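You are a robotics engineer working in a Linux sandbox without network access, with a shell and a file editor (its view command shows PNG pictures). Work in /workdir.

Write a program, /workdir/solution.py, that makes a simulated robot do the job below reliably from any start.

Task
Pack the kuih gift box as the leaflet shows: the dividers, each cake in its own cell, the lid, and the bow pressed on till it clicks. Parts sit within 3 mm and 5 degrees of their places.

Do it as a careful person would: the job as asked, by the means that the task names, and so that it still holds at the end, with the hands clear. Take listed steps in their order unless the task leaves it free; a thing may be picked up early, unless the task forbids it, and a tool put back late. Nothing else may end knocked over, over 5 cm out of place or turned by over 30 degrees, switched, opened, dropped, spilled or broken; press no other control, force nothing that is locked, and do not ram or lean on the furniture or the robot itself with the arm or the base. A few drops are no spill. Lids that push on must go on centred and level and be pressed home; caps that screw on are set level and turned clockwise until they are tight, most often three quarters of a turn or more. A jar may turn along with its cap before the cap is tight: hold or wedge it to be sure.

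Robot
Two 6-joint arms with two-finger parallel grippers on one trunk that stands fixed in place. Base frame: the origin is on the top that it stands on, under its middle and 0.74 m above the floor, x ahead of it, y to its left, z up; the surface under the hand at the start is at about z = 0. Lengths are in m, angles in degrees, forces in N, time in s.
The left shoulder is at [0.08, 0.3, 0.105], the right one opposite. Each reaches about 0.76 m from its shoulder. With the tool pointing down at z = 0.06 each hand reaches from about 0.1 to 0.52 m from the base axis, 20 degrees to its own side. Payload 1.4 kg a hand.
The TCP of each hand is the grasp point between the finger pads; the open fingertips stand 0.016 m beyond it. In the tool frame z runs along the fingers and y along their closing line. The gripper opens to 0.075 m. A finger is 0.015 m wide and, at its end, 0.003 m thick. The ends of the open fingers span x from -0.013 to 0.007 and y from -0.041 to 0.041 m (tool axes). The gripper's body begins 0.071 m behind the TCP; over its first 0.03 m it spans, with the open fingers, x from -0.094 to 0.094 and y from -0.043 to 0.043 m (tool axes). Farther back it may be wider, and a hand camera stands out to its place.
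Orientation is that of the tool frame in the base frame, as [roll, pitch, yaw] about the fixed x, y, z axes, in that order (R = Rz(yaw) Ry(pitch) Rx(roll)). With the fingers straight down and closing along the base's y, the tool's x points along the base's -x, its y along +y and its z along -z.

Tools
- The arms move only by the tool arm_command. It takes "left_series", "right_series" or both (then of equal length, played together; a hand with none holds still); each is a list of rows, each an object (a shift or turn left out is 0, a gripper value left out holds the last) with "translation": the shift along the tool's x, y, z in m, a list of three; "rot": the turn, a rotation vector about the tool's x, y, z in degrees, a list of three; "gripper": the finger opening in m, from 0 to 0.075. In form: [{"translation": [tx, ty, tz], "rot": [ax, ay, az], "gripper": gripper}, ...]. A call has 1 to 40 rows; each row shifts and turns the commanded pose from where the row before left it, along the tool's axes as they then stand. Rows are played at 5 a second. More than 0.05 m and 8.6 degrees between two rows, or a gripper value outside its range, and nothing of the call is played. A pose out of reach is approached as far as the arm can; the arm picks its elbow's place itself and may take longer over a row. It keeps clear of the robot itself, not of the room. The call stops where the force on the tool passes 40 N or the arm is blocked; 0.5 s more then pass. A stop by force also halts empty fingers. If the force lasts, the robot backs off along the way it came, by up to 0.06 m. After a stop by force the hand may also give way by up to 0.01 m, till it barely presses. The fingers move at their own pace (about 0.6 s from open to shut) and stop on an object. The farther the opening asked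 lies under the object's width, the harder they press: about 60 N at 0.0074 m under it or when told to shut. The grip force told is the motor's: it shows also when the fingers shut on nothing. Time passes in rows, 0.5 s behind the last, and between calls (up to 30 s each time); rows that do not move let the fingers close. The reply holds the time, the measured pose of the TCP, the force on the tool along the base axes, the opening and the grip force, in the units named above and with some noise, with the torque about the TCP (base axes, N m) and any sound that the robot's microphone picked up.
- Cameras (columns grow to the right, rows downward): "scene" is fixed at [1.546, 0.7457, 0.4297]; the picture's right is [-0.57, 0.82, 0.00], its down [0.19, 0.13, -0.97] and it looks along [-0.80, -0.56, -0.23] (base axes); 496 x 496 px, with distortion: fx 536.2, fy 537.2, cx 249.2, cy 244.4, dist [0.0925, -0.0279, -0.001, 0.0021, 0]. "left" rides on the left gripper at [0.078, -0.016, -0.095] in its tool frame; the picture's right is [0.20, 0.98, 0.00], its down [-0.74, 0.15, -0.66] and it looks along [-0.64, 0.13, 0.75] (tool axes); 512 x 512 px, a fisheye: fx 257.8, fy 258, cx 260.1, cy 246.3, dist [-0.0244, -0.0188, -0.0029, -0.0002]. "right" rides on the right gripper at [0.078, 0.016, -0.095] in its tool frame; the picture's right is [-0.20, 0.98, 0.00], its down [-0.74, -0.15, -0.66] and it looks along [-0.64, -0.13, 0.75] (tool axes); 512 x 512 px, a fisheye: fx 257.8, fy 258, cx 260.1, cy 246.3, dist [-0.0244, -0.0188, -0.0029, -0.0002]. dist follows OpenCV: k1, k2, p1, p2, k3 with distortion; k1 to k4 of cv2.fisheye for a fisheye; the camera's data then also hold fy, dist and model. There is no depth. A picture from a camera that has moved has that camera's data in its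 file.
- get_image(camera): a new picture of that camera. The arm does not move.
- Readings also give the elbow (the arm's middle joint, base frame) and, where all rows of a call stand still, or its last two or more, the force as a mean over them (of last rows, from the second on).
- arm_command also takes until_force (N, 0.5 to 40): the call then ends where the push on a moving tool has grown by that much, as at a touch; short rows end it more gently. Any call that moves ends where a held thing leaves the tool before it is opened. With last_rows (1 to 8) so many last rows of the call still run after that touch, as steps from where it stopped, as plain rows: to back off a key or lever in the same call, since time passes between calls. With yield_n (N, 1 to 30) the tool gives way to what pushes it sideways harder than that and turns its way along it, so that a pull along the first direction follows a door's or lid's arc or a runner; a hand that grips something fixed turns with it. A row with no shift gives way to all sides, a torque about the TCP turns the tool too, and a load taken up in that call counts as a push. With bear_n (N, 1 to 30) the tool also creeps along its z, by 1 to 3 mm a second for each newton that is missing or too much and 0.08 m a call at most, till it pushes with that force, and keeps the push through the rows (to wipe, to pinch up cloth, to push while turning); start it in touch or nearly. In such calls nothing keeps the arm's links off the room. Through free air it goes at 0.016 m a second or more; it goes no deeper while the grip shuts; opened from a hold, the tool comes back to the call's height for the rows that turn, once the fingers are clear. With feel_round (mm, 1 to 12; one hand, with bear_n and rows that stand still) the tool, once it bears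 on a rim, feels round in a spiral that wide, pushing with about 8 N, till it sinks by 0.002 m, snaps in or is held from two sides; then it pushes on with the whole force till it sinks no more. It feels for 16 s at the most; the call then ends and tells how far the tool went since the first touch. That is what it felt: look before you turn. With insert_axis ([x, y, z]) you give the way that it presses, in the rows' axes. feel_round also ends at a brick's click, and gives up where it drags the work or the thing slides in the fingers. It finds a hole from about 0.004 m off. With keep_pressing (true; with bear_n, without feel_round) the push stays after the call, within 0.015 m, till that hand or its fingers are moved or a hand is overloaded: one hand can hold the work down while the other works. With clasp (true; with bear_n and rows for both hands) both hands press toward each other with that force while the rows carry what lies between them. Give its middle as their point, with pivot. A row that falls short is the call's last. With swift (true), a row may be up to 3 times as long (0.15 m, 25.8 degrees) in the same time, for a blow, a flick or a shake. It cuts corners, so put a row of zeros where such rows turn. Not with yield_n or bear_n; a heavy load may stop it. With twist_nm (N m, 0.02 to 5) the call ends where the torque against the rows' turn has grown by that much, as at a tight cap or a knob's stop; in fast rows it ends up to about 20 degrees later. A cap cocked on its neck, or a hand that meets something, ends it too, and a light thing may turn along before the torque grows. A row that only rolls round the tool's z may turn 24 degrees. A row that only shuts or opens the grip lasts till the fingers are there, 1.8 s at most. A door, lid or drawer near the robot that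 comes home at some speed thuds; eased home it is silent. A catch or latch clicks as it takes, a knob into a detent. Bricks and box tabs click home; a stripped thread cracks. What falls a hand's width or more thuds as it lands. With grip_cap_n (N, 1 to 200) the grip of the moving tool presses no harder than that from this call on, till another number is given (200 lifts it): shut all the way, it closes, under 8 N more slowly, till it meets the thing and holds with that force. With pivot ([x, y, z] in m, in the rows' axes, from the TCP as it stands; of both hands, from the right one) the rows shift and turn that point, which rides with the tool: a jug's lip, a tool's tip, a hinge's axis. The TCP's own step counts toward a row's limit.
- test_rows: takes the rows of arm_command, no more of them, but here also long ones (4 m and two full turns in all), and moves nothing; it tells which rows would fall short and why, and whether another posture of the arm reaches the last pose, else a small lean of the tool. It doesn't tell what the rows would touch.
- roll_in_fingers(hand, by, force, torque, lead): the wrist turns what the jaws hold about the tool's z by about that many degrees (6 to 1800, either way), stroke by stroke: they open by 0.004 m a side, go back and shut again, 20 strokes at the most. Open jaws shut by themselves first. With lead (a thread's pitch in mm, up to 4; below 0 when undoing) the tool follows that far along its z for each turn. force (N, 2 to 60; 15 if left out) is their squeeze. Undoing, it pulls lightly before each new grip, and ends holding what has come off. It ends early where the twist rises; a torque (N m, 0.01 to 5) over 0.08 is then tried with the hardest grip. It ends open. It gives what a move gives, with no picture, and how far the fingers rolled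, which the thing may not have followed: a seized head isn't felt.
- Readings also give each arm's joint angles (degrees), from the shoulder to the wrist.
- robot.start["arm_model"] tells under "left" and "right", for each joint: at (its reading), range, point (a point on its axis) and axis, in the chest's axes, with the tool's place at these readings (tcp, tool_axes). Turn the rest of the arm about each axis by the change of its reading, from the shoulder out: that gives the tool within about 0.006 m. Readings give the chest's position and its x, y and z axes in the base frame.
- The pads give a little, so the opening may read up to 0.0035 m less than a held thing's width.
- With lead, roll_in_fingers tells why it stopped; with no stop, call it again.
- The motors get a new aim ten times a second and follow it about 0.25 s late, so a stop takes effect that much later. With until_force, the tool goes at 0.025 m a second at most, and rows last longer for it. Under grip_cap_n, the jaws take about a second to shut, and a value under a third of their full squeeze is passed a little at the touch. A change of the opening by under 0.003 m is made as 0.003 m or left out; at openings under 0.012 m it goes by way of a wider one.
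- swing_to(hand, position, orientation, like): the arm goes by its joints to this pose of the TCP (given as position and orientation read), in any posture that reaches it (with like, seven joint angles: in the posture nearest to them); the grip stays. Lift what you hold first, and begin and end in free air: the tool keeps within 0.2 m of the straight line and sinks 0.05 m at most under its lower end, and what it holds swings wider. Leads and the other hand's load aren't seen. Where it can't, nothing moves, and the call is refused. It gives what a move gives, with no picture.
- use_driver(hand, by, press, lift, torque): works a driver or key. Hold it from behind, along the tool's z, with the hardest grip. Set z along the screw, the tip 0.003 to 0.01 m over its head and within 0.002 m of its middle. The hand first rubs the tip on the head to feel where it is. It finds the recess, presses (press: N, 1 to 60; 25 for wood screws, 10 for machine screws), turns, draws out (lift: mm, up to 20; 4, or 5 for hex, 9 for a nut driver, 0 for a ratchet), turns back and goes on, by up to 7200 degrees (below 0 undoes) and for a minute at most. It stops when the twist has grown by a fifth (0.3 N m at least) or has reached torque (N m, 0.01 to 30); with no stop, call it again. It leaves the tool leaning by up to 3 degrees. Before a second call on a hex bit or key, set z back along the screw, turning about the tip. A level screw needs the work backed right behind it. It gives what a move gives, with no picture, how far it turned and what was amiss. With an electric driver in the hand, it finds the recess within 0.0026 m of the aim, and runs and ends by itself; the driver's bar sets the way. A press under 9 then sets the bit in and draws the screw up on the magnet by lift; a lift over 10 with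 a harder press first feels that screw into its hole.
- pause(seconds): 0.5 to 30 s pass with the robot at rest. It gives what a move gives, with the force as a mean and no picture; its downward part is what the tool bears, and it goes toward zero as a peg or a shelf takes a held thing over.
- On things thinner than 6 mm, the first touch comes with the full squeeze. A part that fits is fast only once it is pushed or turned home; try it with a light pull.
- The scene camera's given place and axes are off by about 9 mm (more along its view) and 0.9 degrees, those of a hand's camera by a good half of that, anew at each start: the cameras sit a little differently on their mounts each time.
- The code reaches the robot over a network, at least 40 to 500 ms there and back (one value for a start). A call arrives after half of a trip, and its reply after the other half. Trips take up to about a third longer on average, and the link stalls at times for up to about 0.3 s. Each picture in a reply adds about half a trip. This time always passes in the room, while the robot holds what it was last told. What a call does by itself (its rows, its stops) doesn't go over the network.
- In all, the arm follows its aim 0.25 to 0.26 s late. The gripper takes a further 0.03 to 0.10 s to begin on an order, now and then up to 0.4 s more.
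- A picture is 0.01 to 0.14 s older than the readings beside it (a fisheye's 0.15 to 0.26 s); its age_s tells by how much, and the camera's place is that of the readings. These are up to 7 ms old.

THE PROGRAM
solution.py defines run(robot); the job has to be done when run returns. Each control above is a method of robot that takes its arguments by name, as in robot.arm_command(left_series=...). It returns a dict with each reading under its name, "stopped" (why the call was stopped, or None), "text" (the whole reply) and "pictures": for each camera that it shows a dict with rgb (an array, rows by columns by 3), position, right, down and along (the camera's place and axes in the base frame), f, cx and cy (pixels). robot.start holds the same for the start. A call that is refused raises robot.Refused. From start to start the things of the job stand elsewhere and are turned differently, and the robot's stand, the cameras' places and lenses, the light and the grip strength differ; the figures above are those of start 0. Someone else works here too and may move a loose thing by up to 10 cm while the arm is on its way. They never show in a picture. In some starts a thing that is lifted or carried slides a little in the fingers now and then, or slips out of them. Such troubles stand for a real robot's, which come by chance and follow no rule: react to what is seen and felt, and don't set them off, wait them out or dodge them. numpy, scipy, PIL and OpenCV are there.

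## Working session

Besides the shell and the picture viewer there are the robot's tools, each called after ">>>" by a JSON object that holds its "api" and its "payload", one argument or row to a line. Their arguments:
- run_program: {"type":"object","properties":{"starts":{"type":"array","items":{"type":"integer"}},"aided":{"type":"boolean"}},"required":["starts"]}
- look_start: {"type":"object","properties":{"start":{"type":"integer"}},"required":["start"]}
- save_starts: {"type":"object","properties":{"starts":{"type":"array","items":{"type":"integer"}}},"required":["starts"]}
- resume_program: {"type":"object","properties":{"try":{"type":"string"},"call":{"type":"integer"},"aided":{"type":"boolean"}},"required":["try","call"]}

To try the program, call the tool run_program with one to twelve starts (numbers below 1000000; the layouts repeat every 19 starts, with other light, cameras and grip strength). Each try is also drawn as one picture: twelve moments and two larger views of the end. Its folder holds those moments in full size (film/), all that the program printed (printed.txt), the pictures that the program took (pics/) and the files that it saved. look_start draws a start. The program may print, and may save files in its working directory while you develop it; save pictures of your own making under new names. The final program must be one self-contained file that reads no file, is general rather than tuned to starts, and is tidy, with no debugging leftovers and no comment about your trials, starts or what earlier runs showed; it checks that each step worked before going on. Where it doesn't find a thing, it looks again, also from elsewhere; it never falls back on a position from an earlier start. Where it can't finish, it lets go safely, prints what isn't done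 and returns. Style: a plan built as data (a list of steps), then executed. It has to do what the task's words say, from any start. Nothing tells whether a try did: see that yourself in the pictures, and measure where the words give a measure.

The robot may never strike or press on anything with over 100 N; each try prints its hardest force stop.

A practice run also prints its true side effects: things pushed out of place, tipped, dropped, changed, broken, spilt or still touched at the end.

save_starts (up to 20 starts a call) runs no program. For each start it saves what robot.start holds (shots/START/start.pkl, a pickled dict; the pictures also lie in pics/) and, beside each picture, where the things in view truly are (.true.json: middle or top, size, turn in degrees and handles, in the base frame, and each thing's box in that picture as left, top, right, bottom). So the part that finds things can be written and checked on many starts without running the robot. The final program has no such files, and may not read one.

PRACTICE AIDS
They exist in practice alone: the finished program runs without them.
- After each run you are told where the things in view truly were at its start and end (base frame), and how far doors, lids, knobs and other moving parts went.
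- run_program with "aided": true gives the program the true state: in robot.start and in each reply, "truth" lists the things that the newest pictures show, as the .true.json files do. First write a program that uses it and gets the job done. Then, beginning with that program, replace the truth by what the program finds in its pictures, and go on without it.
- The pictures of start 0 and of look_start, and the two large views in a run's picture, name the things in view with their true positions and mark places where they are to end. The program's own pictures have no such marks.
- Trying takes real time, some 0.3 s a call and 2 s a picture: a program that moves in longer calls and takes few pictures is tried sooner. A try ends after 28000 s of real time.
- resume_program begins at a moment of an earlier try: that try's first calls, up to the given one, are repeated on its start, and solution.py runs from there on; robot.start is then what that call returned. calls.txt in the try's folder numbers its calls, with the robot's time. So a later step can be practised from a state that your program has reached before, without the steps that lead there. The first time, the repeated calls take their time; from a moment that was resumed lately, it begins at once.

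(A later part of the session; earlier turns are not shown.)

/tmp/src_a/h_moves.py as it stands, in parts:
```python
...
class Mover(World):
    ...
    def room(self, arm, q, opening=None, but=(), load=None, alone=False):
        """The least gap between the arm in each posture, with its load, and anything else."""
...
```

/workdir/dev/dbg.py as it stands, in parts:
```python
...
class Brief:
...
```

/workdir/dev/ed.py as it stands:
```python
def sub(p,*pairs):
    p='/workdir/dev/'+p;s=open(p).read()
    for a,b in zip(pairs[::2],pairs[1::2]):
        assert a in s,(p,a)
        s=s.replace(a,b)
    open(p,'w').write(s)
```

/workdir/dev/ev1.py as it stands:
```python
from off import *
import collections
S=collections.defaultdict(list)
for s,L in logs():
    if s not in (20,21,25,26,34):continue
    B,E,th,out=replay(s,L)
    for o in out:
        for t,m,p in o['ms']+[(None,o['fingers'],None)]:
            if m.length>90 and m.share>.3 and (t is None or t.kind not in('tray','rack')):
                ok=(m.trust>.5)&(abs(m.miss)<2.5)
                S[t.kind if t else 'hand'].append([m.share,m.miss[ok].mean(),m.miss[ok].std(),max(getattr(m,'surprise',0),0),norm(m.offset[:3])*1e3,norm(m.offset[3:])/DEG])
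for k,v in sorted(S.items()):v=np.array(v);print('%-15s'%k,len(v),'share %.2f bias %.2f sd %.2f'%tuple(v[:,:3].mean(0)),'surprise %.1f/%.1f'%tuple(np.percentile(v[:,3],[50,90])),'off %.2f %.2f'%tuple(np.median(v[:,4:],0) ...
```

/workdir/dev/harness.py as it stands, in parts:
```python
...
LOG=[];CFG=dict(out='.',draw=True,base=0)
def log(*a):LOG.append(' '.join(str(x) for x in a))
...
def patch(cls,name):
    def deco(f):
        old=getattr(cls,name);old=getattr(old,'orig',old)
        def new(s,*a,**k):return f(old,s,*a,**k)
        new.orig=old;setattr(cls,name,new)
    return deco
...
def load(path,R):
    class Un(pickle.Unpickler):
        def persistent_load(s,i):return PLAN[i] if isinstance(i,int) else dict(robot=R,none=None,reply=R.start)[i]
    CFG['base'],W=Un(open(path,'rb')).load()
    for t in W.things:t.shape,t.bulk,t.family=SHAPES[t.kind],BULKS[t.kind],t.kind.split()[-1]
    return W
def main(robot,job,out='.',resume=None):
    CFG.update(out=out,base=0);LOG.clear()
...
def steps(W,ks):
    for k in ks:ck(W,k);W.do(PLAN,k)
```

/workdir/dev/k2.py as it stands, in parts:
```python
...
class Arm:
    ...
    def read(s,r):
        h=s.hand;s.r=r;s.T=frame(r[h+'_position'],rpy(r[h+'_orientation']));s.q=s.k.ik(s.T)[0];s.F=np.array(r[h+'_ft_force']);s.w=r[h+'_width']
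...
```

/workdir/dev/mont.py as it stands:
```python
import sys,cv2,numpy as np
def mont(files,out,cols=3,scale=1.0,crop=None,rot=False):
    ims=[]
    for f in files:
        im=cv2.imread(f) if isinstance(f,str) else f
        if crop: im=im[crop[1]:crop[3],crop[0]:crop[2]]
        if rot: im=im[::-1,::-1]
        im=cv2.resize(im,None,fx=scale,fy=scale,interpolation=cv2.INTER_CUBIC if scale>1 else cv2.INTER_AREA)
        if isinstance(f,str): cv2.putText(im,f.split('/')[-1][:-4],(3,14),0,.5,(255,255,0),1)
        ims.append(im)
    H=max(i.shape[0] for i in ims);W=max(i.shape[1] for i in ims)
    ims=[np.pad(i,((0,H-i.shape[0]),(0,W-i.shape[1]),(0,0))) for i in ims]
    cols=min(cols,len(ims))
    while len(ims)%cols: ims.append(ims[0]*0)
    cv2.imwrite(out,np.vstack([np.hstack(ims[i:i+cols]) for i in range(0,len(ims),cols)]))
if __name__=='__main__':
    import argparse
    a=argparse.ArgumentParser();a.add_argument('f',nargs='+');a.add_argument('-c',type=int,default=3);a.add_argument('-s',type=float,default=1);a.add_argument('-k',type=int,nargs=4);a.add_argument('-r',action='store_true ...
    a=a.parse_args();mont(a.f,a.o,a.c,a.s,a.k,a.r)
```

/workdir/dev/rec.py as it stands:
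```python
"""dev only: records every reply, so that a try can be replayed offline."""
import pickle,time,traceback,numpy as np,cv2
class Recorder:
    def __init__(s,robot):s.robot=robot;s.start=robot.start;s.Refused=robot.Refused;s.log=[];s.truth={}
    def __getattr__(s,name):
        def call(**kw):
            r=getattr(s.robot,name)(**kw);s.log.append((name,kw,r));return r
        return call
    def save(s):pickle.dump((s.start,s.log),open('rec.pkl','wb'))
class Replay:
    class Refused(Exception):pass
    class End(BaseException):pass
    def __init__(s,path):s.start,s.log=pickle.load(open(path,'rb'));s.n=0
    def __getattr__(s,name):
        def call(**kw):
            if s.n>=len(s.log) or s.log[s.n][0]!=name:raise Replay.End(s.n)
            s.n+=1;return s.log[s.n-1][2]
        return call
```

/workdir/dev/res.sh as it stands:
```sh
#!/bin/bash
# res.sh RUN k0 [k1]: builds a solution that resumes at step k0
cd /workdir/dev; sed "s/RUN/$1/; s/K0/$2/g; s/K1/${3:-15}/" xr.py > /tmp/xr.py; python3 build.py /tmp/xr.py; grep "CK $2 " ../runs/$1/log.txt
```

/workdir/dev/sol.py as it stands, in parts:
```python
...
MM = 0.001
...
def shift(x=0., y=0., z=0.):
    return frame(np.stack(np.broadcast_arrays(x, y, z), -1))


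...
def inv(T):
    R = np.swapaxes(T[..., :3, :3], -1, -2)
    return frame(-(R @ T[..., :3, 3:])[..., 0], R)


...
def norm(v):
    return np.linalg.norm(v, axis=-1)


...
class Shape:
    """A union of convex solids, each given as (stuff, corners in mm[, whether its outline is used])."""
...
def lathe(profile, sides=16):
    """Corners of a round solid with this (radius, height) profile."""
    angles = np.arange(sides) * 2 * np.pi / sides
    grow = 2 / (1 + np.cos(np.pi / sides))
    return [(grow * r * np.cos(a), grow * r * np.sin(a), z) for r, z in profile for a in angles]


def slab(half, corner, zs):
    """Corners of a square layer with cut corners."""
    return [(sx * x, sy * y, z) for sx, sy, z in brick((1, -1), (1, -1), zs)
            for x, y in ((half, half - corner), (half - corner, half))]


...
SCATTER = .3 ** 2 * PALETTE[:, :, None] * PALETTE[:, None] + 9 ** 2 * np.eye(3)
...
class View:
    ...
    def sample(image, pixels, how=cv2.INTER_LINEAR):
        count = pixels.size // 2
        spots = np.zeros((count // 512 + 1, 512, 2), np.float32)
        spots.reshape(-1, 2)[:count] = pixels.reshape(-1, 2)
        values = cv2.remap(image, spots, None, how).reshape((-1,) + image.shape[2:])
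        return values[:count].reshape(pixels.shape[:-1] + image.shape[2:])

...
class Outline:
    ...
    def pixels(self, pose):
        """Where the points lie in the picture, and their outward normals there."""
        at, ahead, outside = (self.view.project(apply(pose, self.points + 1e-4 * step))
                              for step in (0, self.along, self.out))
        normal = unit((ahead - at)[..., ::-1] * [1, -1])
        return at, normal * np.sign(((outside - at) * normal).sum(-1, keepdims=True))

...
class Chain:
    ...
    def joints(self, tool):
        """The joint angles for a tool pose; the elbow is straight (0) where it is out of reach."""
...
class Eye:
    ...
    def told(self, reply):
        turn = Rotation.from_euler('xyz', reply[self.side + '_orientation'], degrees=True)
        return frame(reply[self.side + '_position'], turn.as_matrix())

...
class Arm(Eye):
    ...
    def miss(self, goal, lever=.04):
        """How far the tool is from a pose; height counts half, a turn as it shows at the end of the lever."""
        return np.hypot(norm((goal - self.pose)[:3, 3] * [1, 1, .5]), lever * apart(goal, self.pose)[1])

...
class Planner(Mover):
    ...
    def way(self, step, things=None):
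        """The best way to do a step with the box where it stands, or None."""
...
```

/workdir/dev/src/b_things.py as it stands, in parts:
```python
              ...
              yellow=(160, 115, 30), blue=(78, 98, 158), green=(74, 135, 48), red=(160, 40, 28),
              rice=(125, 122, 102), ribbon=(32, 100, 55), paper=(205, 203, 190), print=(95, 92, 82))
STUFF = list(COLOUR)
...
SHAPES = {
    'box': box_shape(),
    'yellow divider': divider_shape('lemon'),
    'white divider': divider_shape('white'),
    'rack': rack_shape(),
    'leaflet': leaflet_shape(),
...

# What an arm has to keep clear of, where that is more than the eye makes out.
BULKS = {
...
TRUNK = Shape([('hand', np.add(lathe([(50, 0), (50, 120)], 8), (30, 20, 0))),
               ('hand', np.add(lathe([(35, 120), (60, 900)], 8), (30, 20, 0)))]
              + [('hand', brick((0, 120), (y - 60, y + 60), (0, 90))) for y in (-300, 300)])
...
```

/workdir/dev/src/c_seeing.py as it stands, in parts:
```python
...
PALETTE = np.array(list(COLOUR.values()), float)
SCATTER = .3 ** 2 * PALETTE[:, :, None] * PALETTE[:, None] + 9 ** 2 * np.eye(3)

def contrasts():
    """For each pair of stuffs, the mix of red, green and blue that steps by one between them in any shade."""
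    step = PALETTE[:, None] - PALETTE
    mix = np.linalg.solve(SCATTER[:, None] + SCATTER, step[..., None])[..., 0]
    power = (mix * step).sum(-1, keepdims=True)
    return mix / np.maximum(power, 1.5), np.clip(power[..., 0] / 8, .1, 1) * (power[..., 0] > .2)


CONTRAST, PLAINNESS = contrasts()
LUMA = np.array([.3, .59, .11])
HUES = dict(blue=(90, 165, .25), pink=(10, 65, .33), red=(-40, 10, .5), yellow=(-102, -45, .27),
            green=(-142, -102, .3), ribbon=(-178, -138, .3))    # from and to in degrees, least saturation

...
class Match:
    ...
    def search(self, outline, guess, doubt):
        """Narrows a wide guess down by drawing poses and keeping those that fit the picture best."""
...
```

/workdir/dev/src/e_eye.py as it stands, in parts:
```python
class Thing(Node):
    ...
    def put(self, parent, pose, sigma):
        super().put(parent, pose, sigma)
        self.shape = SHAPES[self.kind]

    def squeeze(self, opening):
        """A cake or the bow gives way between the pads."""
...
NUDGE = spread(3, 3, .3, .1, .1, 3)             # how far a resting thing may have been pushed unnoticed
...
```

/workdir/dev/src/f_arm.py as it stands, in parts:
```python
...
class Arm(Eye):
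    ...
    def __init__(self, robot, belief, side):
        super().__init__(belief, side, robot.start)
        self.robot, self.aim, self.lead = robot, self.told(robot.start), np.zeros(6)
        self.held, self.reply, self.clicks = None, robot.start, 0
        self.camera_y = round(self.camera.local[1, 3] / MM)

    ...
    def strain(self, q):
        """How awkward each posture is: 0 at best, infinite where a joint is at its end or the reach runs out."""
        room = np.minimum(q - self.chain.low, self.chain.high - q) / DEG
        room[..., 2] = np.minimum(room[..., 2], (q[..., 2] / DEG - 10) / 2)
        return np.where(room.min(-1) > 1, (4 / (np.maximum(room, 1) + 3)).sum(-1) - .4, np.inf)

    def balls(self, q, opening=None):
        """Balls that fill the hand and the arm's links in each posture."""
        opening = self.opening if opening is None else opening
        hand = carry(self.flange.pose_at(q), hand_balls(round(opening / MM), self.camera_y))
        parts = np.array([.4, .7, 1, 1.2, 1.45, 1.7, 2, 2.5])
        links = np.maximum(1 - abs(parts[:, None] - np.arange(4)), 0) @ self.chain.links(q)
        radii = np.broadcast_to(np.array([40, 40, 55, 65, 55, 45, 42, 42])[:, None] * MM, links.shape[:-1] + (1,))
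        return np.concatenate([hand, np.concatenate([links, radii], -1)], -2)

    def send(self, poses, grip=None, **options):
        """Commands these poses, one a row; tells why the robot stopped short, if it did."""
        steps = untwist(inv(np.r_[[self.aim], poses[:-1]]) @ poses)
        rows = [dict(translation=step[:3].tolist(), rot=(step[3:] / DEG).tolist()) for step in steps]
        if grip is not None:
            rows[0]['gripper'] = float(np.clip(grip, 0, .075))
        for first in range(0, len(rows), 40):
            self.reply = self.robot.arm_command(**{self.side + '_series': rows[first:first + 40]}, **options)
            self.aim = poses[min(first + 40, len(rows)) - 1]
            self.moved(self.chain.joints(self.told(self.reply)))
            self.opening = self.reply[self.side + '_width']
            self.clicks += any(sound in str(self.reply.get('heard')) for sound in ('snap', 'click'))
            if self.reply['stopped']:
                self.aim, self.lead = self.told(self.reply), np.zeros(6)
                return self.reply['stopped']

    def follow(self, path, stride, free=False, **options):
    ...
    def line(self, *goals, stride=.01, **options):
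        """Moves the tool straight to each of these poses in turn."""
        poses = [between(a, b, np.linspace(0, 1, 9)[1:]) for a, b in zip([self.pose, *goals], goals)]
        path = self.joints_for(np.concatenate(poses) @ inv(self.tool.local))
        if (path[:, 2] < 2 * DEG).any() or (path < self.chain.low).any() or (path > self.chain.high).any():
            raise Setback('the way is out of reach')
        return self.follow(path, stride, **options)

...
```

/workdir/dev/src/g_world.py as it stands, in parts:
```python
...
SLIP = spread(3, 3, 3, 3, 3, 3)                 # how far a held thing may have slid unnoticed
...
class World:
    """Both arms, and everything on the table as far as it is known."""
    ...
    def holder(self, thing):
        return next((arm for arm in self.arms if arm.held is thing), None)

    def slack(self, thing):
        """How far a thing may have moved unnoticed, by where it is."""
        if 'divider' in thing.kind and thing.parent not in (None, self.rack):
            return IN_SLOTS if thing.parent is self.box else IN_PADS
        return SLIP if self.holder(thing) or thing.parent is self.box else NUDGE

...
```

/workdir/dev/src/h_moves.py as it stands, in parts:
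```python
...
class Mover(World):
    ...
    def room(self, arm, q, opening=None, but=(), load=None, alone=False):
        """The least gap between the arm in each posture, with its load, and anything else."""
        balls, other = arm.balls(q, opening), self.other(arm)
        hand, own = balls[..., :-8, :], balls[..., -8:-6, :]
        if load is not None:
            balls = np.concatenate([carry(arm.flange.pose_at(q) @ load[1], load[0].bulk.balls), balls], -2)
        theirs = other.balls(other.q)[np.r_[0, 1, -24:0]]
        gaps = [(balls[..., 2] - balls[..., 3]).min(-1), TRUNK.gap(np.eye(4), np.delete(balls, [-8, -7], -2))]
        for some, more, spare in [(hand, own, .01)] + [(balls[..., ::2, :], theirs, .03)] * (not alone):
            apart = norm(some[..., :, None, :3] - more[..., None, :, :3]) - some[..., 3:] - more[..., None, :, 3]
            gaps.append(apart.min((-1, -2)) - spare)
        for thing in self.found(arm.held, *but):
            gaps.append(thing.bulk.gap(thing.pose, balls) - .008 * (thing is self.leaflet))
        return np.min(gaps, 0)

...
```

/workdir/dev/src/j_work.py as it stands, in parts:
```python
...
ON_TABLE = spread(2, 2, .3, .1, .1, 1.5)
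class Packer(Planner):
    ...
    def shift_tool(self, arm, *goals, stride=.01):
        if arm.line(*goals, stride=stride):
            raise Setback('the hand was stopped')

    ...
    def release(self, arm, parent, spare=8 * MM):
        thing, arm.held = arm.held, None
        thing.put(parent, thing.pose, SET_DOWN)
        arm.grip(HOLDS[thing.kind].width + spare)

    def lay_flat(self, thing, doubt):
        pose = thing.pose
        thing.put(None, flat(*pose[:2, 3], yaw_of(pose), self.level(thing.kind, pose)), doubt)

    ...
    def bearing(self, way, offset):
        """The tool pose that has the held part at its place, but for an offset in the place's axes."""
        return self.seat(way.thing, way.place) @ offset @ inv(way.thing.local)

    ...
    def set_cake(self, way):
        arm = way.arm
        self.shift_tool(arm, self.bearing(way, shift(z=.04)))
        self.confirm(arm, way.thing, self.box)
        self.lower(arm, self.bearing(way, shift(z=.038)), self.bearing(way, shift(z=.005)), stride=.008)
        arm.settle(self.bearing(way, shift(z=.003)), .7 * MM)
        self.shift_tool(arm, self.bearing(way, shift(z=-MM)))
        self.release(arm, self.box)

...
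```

```bash
cd /workdir/dev; python3 - <<'E'
from ed import sub
sub('src/f_arm.py',"""            if self.reply['stopped']:
                self.aim, self.lead = self.told(self.reply), np.zeros(6)
                return self.reply['stopped']
""","""            balked = 'out of reach' in self.reply['text']
            if balked:
                self.shunned.append(self.chain.joints(poses[-1]))
            if self.reply['stopped'] or balked:
                self.aim, self.lead = self.told(self.reply), np.zeros(6)
                return self.reply['stopped'] or 'out of reach'
""",
"self.held, self.reply, self.clicks = None, robot.start, 0","self.held, self.reply, self.clicks, self.shunned = None, robot.start, 0, []",
"        return np.where(room.min(-1) > 1, (4 / (np.maximum(room, 1) + 3)).sum(-1) - .4, np.inf)",
"""        dislike = sum(6 * np.exp(-(norm(q - shunned) / .25) ** 2) for shunned in self.shunned)
        return np.where(room.min(-1) > 1, (4 / (np.maximum(room, 1) + 3)).sum(-1) - .4 + dislike, np.inf)""",
"        parts = np.array([.4, .7, 1,","        parts = np.array([0, .4, .7, 1,","np.array([40, 40, 55, 65,","np.array([50, 40, 40, 55, 65,")
sub('src/h_moves.py',"hand, own = balls[..., :-8, :], balls[..., -8:-6, :]","hand, own = balls[..., :-9, :], balls[..., -9:-6, :]\n        balls = np.delete(balls, -9, -2)",
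"np.r_[0, 1, -24:0]","np.r_[0, 1, -25:0]")
sub('src/b_things.py',"lathe([(35, 120), (60, 900)], 8)","lathe([(50, 120), (60, 900)], 8)")
sub('src/j_work.py',"""        self.shift_tool(arm, self.bearing(way, shift(z=-MM)))
""","""        arm.line(self.bearing(way, shift(z=-MM)))
""")
sub('harness.py',"    return W\ndef main","    for a in W.arms:a.shunned=getattr(a,'shunned',[])\n    return W\ndef main")
E
./res.sh 021_start2 4
```

```text
CK 4 128
```

>>> {"api": "resume_program", "payload": {
  "try": "021_start2",
  "call": 128
}}

```text
start 2: the program ran to its end; ended at 348 s after 80 calls; force stops 0; side effects: none; picture: runs/025_start2/film.png
truly, at the start (base frame, m): gift box middle [0.315, -0.266, 0.019], turned -40.0 degrees; yellow divider middle [0.115, -0.179, 0.017], turned -11.0 degrees; yellow divider middle [0.121, -0.148, 0.017], turned -11.0 degrees; white divider middle [0.127, -0.117, 0.017], turned -11.0 degrees; white divider middle [0.133, -0.085, 0.017], turned -11.0 degrees; yellow tapioca cake middle [0.552, -0.418, 0.018], turned -82.0 degrees; pink layer cake middle [0.473, -0.369, 0.018], turned -75.0 degrees; blue rice cake middle [0.567, -0.482, 0.018], turned -79.0 degrees; green rice cake middle [0.537, -0.354, 0.018], turned -72.0 degrees; red bean cake middle [0.503, -0.497, 0.017], turned -76.0 degrees; green rice cake middle [0.601, -0.339, 0.018], turned -80.0 degrees; blue rice cake middle [0.632, -0.467, 0.018], turned -73.0 degrees; pink layer cake middle [0.488, -0.433, 0.018], turned -77.0 degrees; yellow tapioca cake middle [0.617, -0.403, 0.018], turned -81.0 degrees; clear lid middle [0.317, 0.087, 0.016], turned 71.0 degrees; ribbon bow middle [0.456, -0.083, 0.018], turned 63.0 degrees
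truly, at the end (base frame, m): gift box middle [0.316, -0.265, 0.019], turned -40.0 degrees; yellow divider middle [0.336, -0.242, 0.017], turned -40.0 degrees; yellow divider middle [0.297, -0.289, 0.017], turned -40.0 degrees; white divider middle [0.292, -0.246, 0.017], turned 50.0 degrees; white divider middle [0.34, -0.285, 0.017], turned -130.0 degrees; yellow tapioca cake middle [0.23, -0.273, 0.02], turned -40.0 degrees; pink layer cake middle [0.473, -0.369, 0.018], turned -75.0 degrees; blue rice cake middle [0.567, -0.482, 0.018], turned -79.0 degrees; green rice cake middle [0.537, -0.354, 0.018], turned -72.0 degrees; red bean cake middle [0.503, -0.497, 0.017], turned -76.0 degrees; green rice cake middle [0.601, -0.339, 0.018], turned -80.0 degrees; blue rice cake middle [0.632, -0.467, 0.018], turned -73.0 degrees; pink layer cake middle [0.488, -0.433, 0.018], turned -77.0 degrees; yellow tapioca cake middle [0.617, -0.403, 0.018], turned -81.0 degrees; clear lid middle [0.317, 0.087, 0.016], turned 71.0 degrees; ribbon bow middle [0.456, -0.083, 0.018], turned 63.0 degrees
Setback: the yellow cake does not sit right
Setback: there is no way to take the yellow cake to its place
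Setback: there is no way to take the yellow cake to its place
Setback: there is no way to take the yellow cake to its place
Setback: there is no way to take the yellow cake to its place
Setback: there is no way to take the yellow cake to its place
Setback: there is no way to take the yellow cake to its place
Setback('too many setbacks')
sol.Setback: too many setbacks

real 148s cpu 23s looks 76 calls 208
```

```bash
cd /workdir/runs/025_start2;  cut -c1-230 log.txt | sed -n 8,36p; python3 ../../dev/mont.py L046.jpg L047.jpg L048.jpg L049.jpg -c 2 -s 1.1 -k 180 330 850 950
```

```text
  133 t222 r 4 p [ 553.8 -418.9   24.8] lag [ 0.4  2.6 -2.7] F [-0.7 -0.1  0.4] w49.9 g0.0   miss [-0.3 -0.8 -0.8] 0.1
  134 t225 r 2 p [ 553.7 -417.8   24.1] lag [ 0.4  1.3 -2.2] F [-2.8  0.5 -0.1] w28.6 g2.2 stopped in row 2 (right hand): the held thing left the tool; the commanded pose is now the measured one stopped in row 2 (right hand): the 
  135 t227 r 7 p [ 552.8 -416.7   71.1] lag [ 0.2 -0.1  0.6] F [-6.8  1.3 -2.4] w28.6 g2.6   miss [-0.6  0.8 -3. ] 0.4
look 44 right yc:96/126/3456/104  inhand [   2.4   -0.3   20.3 -177.2    0.2   31.6]
  137 t229 l 4 p [255.7 338.  325.6] lag [ 0.5 -0.3  0.5] F [-0.4 -1.6 -3. ] w15.0 g0.0   miss [ 1.3  1.7 -1.4] 0.6
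  138 t234 r 20 p [ 231.1 -277.5   76.3] lag [-0.3  0.9 -0.1] F [2.3 0.2 1.2] w28.6 g2.8   miss [0.7 0.1 0.6] 0.1
look 45 right yc:82/130/3469/105 box:68/515/13052/128  inhand [   2.4   -0.2   20.3 -177.2    0.2   31.6]
  140 t236 r 2 p [ 230.8 -276.9   65.6] lag [-0.2 -0.2 -0.5] F [0.  1.3 0.7] w28.6 g1.7   miss [ 0.5  0.3 -0.2] 0.1
look 46 right yc:87/128/3485/105 box:70/510/15065/127  inhand [  2.5  -0.2  20.2 177.2  -0.1 -31.5]
  142 t239 r 7 p [ 230.1 -277.7   30.9] lag [ 0.2  0.1 -1.5] F [-0.3 -0.1  0. ] w28.6 g2.7   miss [-0.5 -0.1  0.1] 0.2
  143 t240 r 3 p [ 230.3 -277.5   27.7] lag [-0.1 -0.7 -0.4] F [ 0.2 -1.1  0.7] w28.6 g2.2   miss [-0.3  0.5 -1. ] 0.5
  144 t241 r 1 p [ 231.  -277.2   25.4] lag [ 0.1 -0.5 -0.3] F [-0.1  2.6  3. ] w28.8 g2.3   miss [0.5 0.3 0.7] 0.0
  145 t242 r 2 p [ 232.5 -277.2   26. ] lag [-1.4 -0.6 -0.9] F [ 1.4 -1.   1.4] w39.8 g0.1  
  146 t245 r 8 p [ 231.3 -276.8   74.7] lag [ 1.2 -0.8  2.7] F [-0.5  0.  -1.2] w39.8 g0.0   miss [-1.3  0.5 -1.3] 0.3
look 47 right yc:42/158/2992/87 box:75/550/13599/127  
  148 t248 r 9 p [ 261.  -271.8  103.6] lag [ 0.6 -0.2  0.6] F [-3.1 -1.4 -2.2] w39.8 g0.0   miss [-0.8  0.1 -1.1] 0.2
look 48 right yc:38/214/2729/90  
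  150 t250 r 4 p [ 254.8 -272.3  106.7] lag [-0.5  0.1 -1.2] F [3.  1.4 1.9] w39.8 g0.1   miss [0.8 0.  1.6] 0.3
look 49 right yc:37/190/2571/90  
  152 t253 r 4 p [ 259.1 -272.3  110.4] lag [ 0.1 -0.6  1.2] F [-3.2 -0.8 -2.3] w39.8 g0.1   miss [-0.4  0.5 -1.6] 0.3
look 50 right yc:38/206/2518/89  
  154 t255 l 4 p [279.  299.3 327.6] lag [ 0.6  1.6 -0.6] F [-0.4  0.2 -1.9] w75.0 g0.0   miss [ 1.5 -1.6  0.6] 0.2
look 51 left  MISSED yc 
  156 t258 l 10 p [287.3 135.3 252. ] lag [ 0.8 -0.5  0.5] F [-1.3  1.8 -2.5] w49.9 g0.0   miss [-1.3 -0.7 -1.6] 0.5
look 52 left  MISSED yc 
  158 t261 l 8 p [169.1  50.8 252.1] lag [ 0.7 -0.4  1.3] F [ 0.5  0.4 -1.1] w30.0 g0.1   miss [-1.7  2.1 -0.6] 0.3
look 53 left  MISSED yc 
  160 t265 l 10 p [300.8 125.3 326. ] lag [ 1.7 -0.3  1.8] F [-0.1 -0.5 -0.1] w15.0 g0.0   miss [-2.1  0.9 -0.4] 0.4
look 54 left  MISSED yc 
```

View /workdir/dev/v.png

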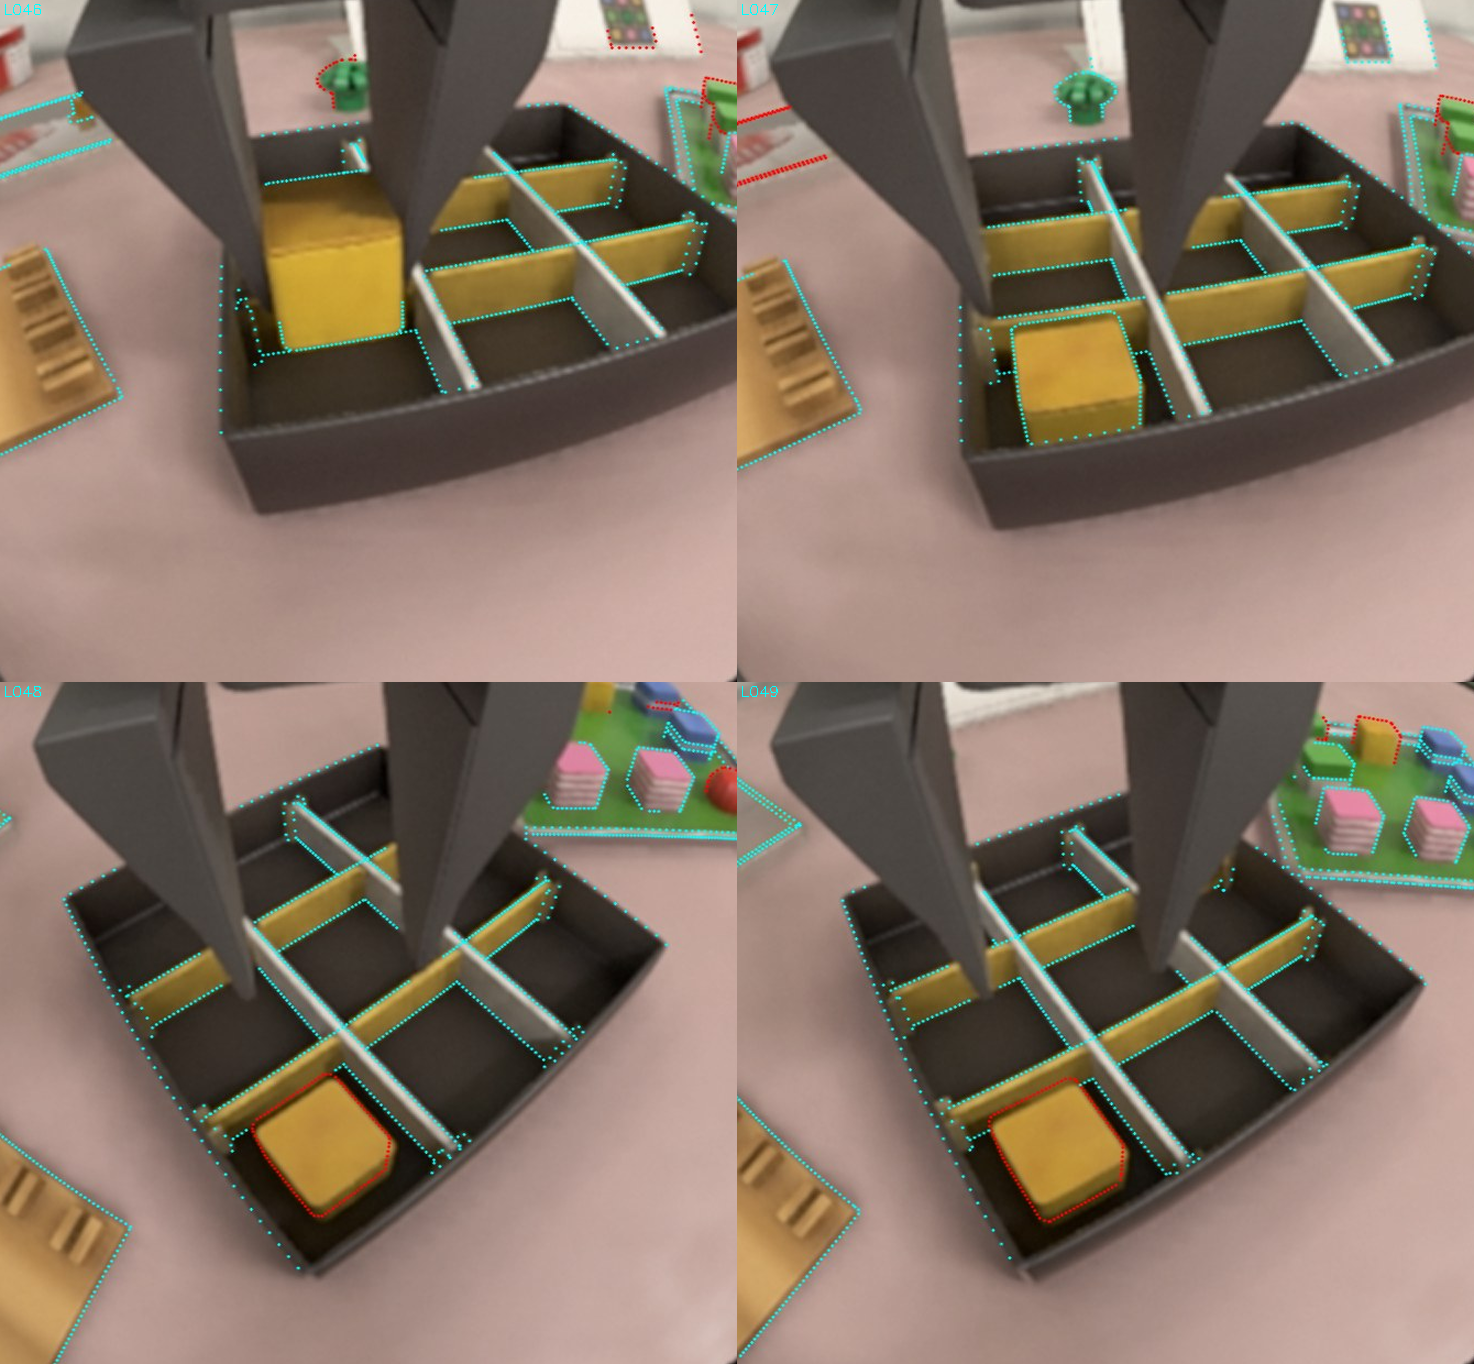

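```bash
cd /workdir/dev; python3 - <<'E'
from ed import sub
sub('src/b_things.py',"ribbon=(32, 100, 55),","shade=(60, 55, 45), ribbon=(32, 100, 55),",
"""# What an arm has to keep clear of""","""# In its cell a cake's sides are in the shade, and its top is what shows.
TOPS = {tint + ' cake': Shape([(tint, slab(16, 2.1, (27.5, 28))), ('shade', slab(16, 2.1, (0, 27.5)), False)])
        for tint in ('pink', 'yellow', 'blue', 'green')}

# What an arm has to keep clear of""")
sub('src/c_seeing.py',"""    power = (mix * step).sum(-1, keepdims=True)
    return mix / np.maximum(power, 1.5), np.clip(power[..., 0] / 8, .1, 1) * (power[..., 0] > .2)


CONTRAST, PLAINNESS = contrasts()
LUMA = np.array([.3, .59, .11])
""","""    power = (mix * step).sum(-1, keepdims=True)
    mix, plainness = mix / np.maximum(power, 1.5), np.clip(power[..., 0] / 8, .1, 1) * (power[..., 0] > .2)
    mix[:, STUFF.index('shade')], plainness[:, STUFF.index('shade')] = 2 * LUMA / (PALETTE @ LUMA)[:, None], .7
    return mix, plainness


CONTRAST, PLAINNESS = contrasts()
""","SCATTER = .3","LUMA = np.array([.3, .59, .11])\nSCATTER = .3")
sub('src/e_eye.py',"""        self.shape = SHAPES[self.kind]

""","""        self.shape = (TOPS if isinstance(parent, Thing) and self.kind in TOPS else SHAPES)[self.kind]

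""")
sub('src/g_world.py',"return SLIP if self.holder(thing) or thing.parent is self.box else NUDGE","return SLIP if self.holder(thing) or thing.parent is self.box and thing.family != 'cake' else NUDGE")
sub('src/j_work.py',"""        arm.line(self.bearing(way, shift(z=-MM)))
        self.release(arm, self.box)
""","""        arm.line(self.bearing(way, shift(z=-MM)))
        self.release(arm, self.box)
        self.lay_flat(way.thing, ON_TABLE, self.box)
""","""    def lay_flat(self, thing, doubt):
        pose = thing.pose
        thing.put(None,""","""    def lay_flat(self, thing, doubt, parent=None):
        pose = thing.pose
        thing.put(parent,""")
sub('harness.py',"t.shape,t.bulk,t.family=SHAPES[t.kind],","t.shape,t.bulk,t.family=(TOPS if t.parent is W.box and t.kind in TOPS else SHAPES)[t.kind],")
E
cat > rl.py <<'E'
"""rl.py RUN k look0 look1: replays a try from checkpoint k with the current code, as far as the calls agree."""
from harness import *
import os,re
run,k,a,b=sys.argv[1],sys.argv[2],int(sys.argv[3]),int(sys.argv[4])
R=Replay(f'/workdir/runs/{run}/rec.pkl');W=load(f'/workdir/runs/{run}/ck_{k}.pkl',R)
m=re.search(r"resume='(.*?)'",open(f'/workdir/runs/{run}/solution.py').read())
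first=int(re.search(r'CK \w+ (\d+)',open(f'/workdir/runs/{run}/log.txt').read()).group(1)) if m else 0
R.n=CFG['base']-first;CFG.update(base=first,out='/tmp/rp');os.makedirs('/tmp/rp',exist_ok=True)
old=World.look
def look(W,arm,*w):
    r=old(W,arm,*w)
    if W.looks>=b:raise Replay.End()
    return r
World.look=look
try:steps(W,range(int(k),15))
except (Replay.End,Setback) as e:print('end',e)
for l in LOG:
    if not l.startswith(' ') and not(l.startswith('look') and int(l.split()[1])<a):print(l[:200])
E
python3 build.py; python3 rl.py 025_start2 4 45 50; cd /tmp/rp;python3 /workdir/dev/mont.py L047.jpg -c 2 -s 2 -k 180 530 650 850
```

```text
end 
CK 4 128
STAND 9 None 0s
WAY yellow cake right 1.7 tilt 20 at [ 3.9 -0.  21.5]
look 45 right yc:82/130/3469/105 box:68/515/13052/128  inhand [   2.4   -0.2   20.3 -177.2    0.2   31.6]
look 46 right yc:87/128/3485/105 box:70/510/15065/127  inhand [  2.5  -0.2  20.2 177.2  -0.1 -31.5]
look 47 right yc:43/166/1708/89 box:70/550/13569/127  
look 48 right yc:82/174/2044/105  
SITS yellow cake True [ 0.4 -0.4  0.1] 0.1 -0.1
CK 5 149
WAY pink cake right 1.0 tilt 12 at [ 3.2 -0.  21.1]
look 49 right pc:81/98/748/60  
look 50 right pc:85/56/709/63  
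```

View /workdir/dev/v.png

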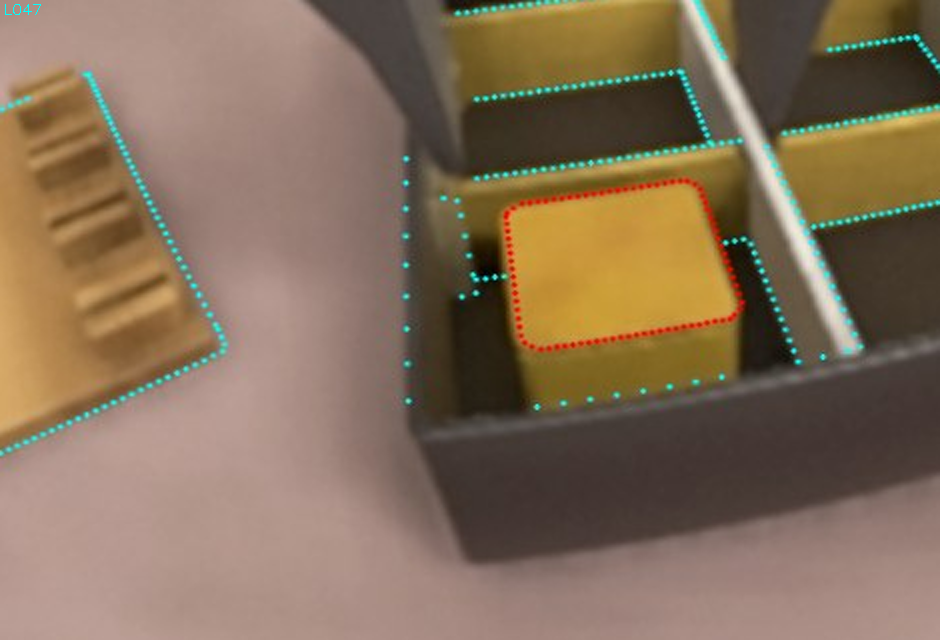

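```bash
cd /workdir/dev; cat > t.py <<'E'
from harness import *
@patch(World,'judge')
def _(f,W,arm,node,*a):
    m=f(W,arm,node,*a);node.latest=dbg.Brief(m)
    if W.looks in(47,48) and getattr(node,'kind','')=='yellow cake' and node.parent is W.box:
        o=m.outline
        for b in set(o.back):k=o.back==b;print(W.looks,STUFF[b],k.sum(),'trust %.2f'%m.trust[k].mean(),'miss',m.miss[k][::3],PLAINNESS[o.stuff[k][0],b])
    return m
sys.argv=['','025_start2','4','47','48'];exec(open('rl.py').read())
E
python3 t.py
```

```text
47 shade 27 trust 0.01 miss [ 4.2  0.1  0.2 -1.1  0.3 -0.4 -1.  -0.8  1.2] 0.7
47 floor 12 trust 0.92 miss [-2.6 -0.3 -0.5 -0.3] 1.0
47 lemon 45 trust 0.57 miss [ 3.7  3.7  3.7 -0.3 -0.4 -0.1 -0.3 -0.3 -0.1 -0.5 -0.3 -1.7 -2.2  3.8  3.8] 0.1
47 white 17 trust 0.94 miss [ 3.7  0.1 -0.1 -0.1 -0.  -0.1] 1.0
47 shade 32 trust 0.04 miss [ 4.2 -0.1  0.2  4.2  3.7  3.7  3.7 -2.1  1.3  3.7  3.7] 0.7
47 lemon 34 trust 0.71 miss [-0.4 -0.1 -0.1  0.1  0.   0.   0.1 -2.1  1.9  1.5  0.7 -0. ] 0.1
48 shade 38 trust 1.00 miss [ 0.5 -0.1  0.1 -0.4  0.1 -0.1  0.2 -0.1 -0.3 -0.3 -0.2 -0.3 -0.2] 0.7
48 floor 49 trust 0.73 miss [-0.4 -0.4 -0.4 -0.5 -0.4 -0.5 -0.5  0.1  0.   0.1 -0.  -0.  -0.  -0.1 -0.3 -0.5 -0.2] 1.0
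end 
CK 4 128
STAND 9 None 0s
WAY yellow cake right 1.7 tilt 20 at [ 3.9 -0.  21.5]
look 47 right yc:43/166/1708/89 box:70/550/13569/127  
look 48 right yc:82/174/2044/105  
```

```bash
cd /workdir/dev; cat > t.py <<'E'
from harness import *
@patch(World,'judge')
def _(f,W,arm,node,*a):
    m=f(W,arm,node,*a);node.latest=dbg.Brief(m)
    if W.looks in(47,) and getattr(node,'kind','')=='yellow cake' and node.parent is W.box and not CFG.get('d'):
        o=m.outline;v=arm.view;CFG['d']=1;print(m.offset/U)
        at,n=o.pixels(inv(arm.camera.pose)@node.pose);k=o.back==STUFF.index('shade');offs=np.arange(-9,9.1,1)
        print(v.sample(v.image,at[k][:,None]+offs[:,None]*n[k][:,None]).mean(0).T.round(),o.contrast[k][0]*1e3)
        c=at.mean(0).astype(int);cv2.imwrite('v.png',cv2.resize(v.image[c[1]-60:c[1]+60,c[0]-70:c[0]+70,::-1][::-1,::-1],None,fx=6,fy=6,interpolation=cv2.INTER_CUBIC))
    return m
sys.argv=['','025_start2','4','48','47'];exec(open('rl.py').read())
E
python3 t.py
```

```text
[-4.  -0.8  0.2 -0.  -0.  -0.1]
[[191. 191. 190. 190. 189. 188. 187. 185. 173. 148. 126. 121. 117. 110. 105. 102. 101.  99.  97.]
 [137. 137. 137. 137. 136. 136. 135. 134. 126. 106.  90.  89.  88.  83.  79.  77.  76.  75.  73.]
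 [ 40.  40.  40.  40.  40.  40.  41.  44.  44.  34.  26.  28.  28.  23.  20.  20.  20.  20.  19.]] [5.  9.9 1.8]
end 
CK 4 128
STAND 9 None 0s
WAY yellow cake right 1.7 tilt 20 at [ 3.9 -0.  21.5][ WARN:0@3.496] global loadsave.cpp:1063 imwrite_ Unsupported depth image for selected encoder is fallbacked to CV_8U.
```

View /workdir/dev/v.png

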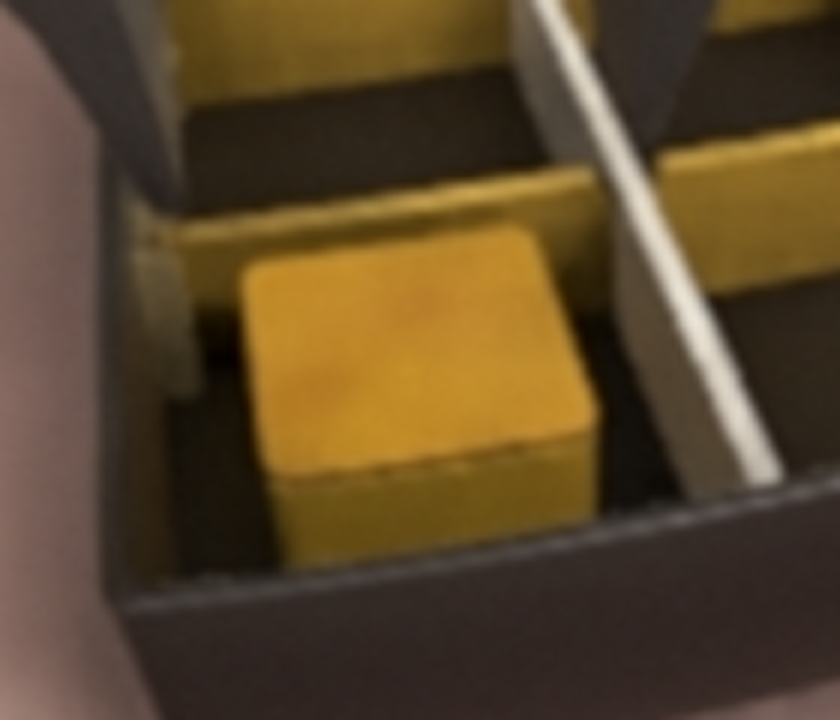

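```bash
cd /workdir/dev; python3 - <<'E'
from sol import *
step = PALETTE[:, None] - PALETTE
mix = np.linalg.solve(SCATTER[:, None] + SCATTER, step[..., None])[..., 0];power=(mix*step).sum(-1)
print([(STUFF[i],STUFF[j],round(power[i,j],1)) for i in range(len(STUFF)) for j in range(i) if power[i,j]<1.3 and 'shade' not in (STUFF[i],STUFF[j])])
from ed import sub
sub('src/c_seeing.py',"""    mix[:, STUFF.index('shade')], plainness[:, STUFF.index('shade')] = 2 * LUMA / (PALETTE @ LUMA)[:, None], .7
""","""    for lit, behind in [(top, 'shade') for top in ('pink', 'yellow', 'blue', 'green')] + [('yellow', 'lemon')]:
        pair = STUFF.index(lit), STUFF.index(behind)
        mix[pair], plainness[pair] = 2 * LUMA / (PALETTE[pair[0]] @ LUMA), .6
""","(power[..., 0] > .2)","(power[..., 0] > .6)")
E
python3 build.py; python3 rl.py 025_start2 4 45 48; python3 ev1.py;./res.sh 021_start2 4
```

```text
[('card', 'hand', np.float64(0.1)), ('floor', 'hand', np.float64(0.0)), ('floor', 'card', np.float64(0.1)), ('white', 'far', np.float64(0.1)), ('gold', 'lemon', np.float64(0.1)), ('steel', 'far', np.float64(0.6)), ('steel', 'white', np.float64(0.6)), ('yellow', 'lemon', np.float64(0.3)), ('yellow', 'gold', np.float64(0.8)), ('green', 'leaf', np.float64(0.6)), ('rice', 'far', np.float64(1.1)), ('rice', 'white', np.float64(1.0)), ('rice', 'steel', np.float64(0.6)), ('paper', 'far', np.float64(0.4)), ('paper', 'white', np.float64(0.6)), ('print', 'floor', np.float64(1.2)), ('print', 'steel', np.float64(0.6)), ('print', 'rice', np.float64(0.5))]
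end 
CK 4 128
STAND 9 None 0s
WAY yellow cake right 1.7 tilt 20 at [ 3.9 -0.  21.5]
look 45 right yc:97/132/3469/105 box:70/520/12995/129  inhand [   2.4   -0.2   20.3 -177.1    0.    31.7]
look 46 right yc:91/130/3482/105 box:70/510/15067/127  inhand [   2.6   -0.2   20.1 -177.1   -0.2   31.8]
look 47 right yc:98/172/1827/105 box:76/500/13620/127  
SITS yellow cake True [ 0.5 -0.5  0.1] 0.1 -0.1
CK 5 147
WAY pink cake right 1.0 tilt 12 at [ 3.2 -0.  21.1]
look 48 right pc:73/68/550/56  
blue cake       60 share 0.84 bias 0.08 sd 0.43 surprise 0.2/1.2 off 0.36 0.03
bow             33 share 0.91 bias 0.03 sd 0.53 surprise 0.3/1.7 off 0.52 0.04
box             75 share 0.78 bias -0.02 sd 0.49 surprise 0.8/2.6 off 1.38 0.21
green cake      60 share 0.91 bias 0.04 sd 0.44 surprise 0.2/0.6 off 0.28 0.03
hand            115 share 0.85 bias -0.09 sd 0.45 surprise 0.1/0.3 off 0.10 0.05
lid             80 share 0.69 bias -0.46 sd 0.57 surprise 0.3/3.5 off 0.76 0.15
pink cake       57 share 0.79 bias 0.13 sd 0.51 surprise 0.2/0.9 off 0.31 0.04
red cake        13 share 0.84 bias 0.10 sd 0.56 surprise 0.4/1.3 off 0.43 0.03
white divider   65 share 0.89 bias -0.01 sd 0.37 surprise 0.5/1.9 off 0.45 0.13
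yellow cake     59 share 0.96 bias 0.10 sd 0.31 surprise 0.3/1.3 off 0.34 0.05
yellow divider  52 share 0.84 bias 0.12 sd 0.56 surprise 0.5/2.9 off 0.61 0.13
CK 4 128
```

>>> {"api": "resume_program", "payload": {
  "try": "021_start2",
  "call": 128
}}

```text
start 2: the program ran to its end; ended at 402 s after 123 calls; force stops 0; side effects: kuih piece3 is still touched; picture: runs/026_start2/film.png
truly, at the start (base frame, m): gift box middle [0.315, -0.266, 0.019], turned -40.0 degrees; yellow divider middle [0.115, -0.179, 0.017], turned -11.0 degrees; yellow divider middle [0.121, -0.148, 0.017], turned -11.0 degrees; white divider middle [0.127, -0.117, 0.017], turned -11.0 degrees; white divider middle [0.133, -0.085, 0.017], turned -11.0 degrees; yellow tapioca cake middle [0.552, -0.418, 0.018], turned -82.0 degrees; pink layer cake middle [0.473, -0.369, 0.018], turned -75.0 degrees; blue rice cake middle [0.567, -0.482, 0.018], turned -79.0 degrees; green rice cake middle [0.537, -0.354, 0.018], turned -72.0 degrees; red bean cake middle [0.503, -0.497, 0.017], turned -76.0 degrees; green rice cake middle [0.601, -0.339, 0.018], turned -80.0 degrees; blue rice cake middle [0.632, -0.467, 0.018], turned -73.0 degrees; pink layer cake middle [0.488, -0.433, 0.018], turned -77.0 degrees; yellow tapioca cake middle [0.617, -0.403, 0.018], turned -81.0 degrees; clear lid middle [0.317, 0.087, 0.016], turned 71.0 degrees; ribbon bow middle [0.456, -0.083, 0.018], turned 63.0 degrees
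truly, at the end (base frame, m): gift box middle [0.316, -0.266, 0.019], turned -40.0 degrees; yellow divider middle [0.335, -0.242, 0.017], turned -40.0 degrees; yellow divider middle [0.296, -0.289, 0.017], turned -40.0 degrees; white divider middle [0.292, -0.246, 0.017], turned 50.0 degrees; white divider middle [0.34, -0.285, 0.017], turned -130.0 degrees; yellow tapioca cake middle [0.229, -0.275, 0.02], turned 50.0 degrees; pink layer cake middle [0.276, -0.312, 0.02], turned -40.0 degrees; blue rice cake middle [0.324, -0.352, 0.02], turned -130.0 degrees; green rice cake middle [0.268, -0.227, 0.051], turned -129.0 degrees; red bean cake middle [0.316, -0.265, 0.019], turned -55.0 degrees; green rice cake middle [0.601, -0.339, 0.018], turned -80.0 degrees; blue rice cake middle [0.632, -0.467, 0.018], turned -73.0 degrees; pink layer cake middle [0.488, -0.433, 0.018], turned -77.0 degrees; yellow tapioca cake middle [0.617, -0.403, 0.018], turned -81.0 degrees; clear lid middle [0.317, 0.087, 0.016], turned 71.0 degrees; ribbon bow middle [0.456, -0.083, 0.018], turned 63.0 degrees
Setback: the arm was stopped on its way
Setback: the hand was stopped
Setback: the green cake is not seen
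Setback: the green cake is not seen
Setback: the green cake is not seen
Setback: the green cake is not seen
Setback: the green cake is not seen
Setback: the green cake is not seen
Setback('too many setbacks')
sol.Setback: too many setbacks

real 212s cpu 24s looks 77 calls 251
```

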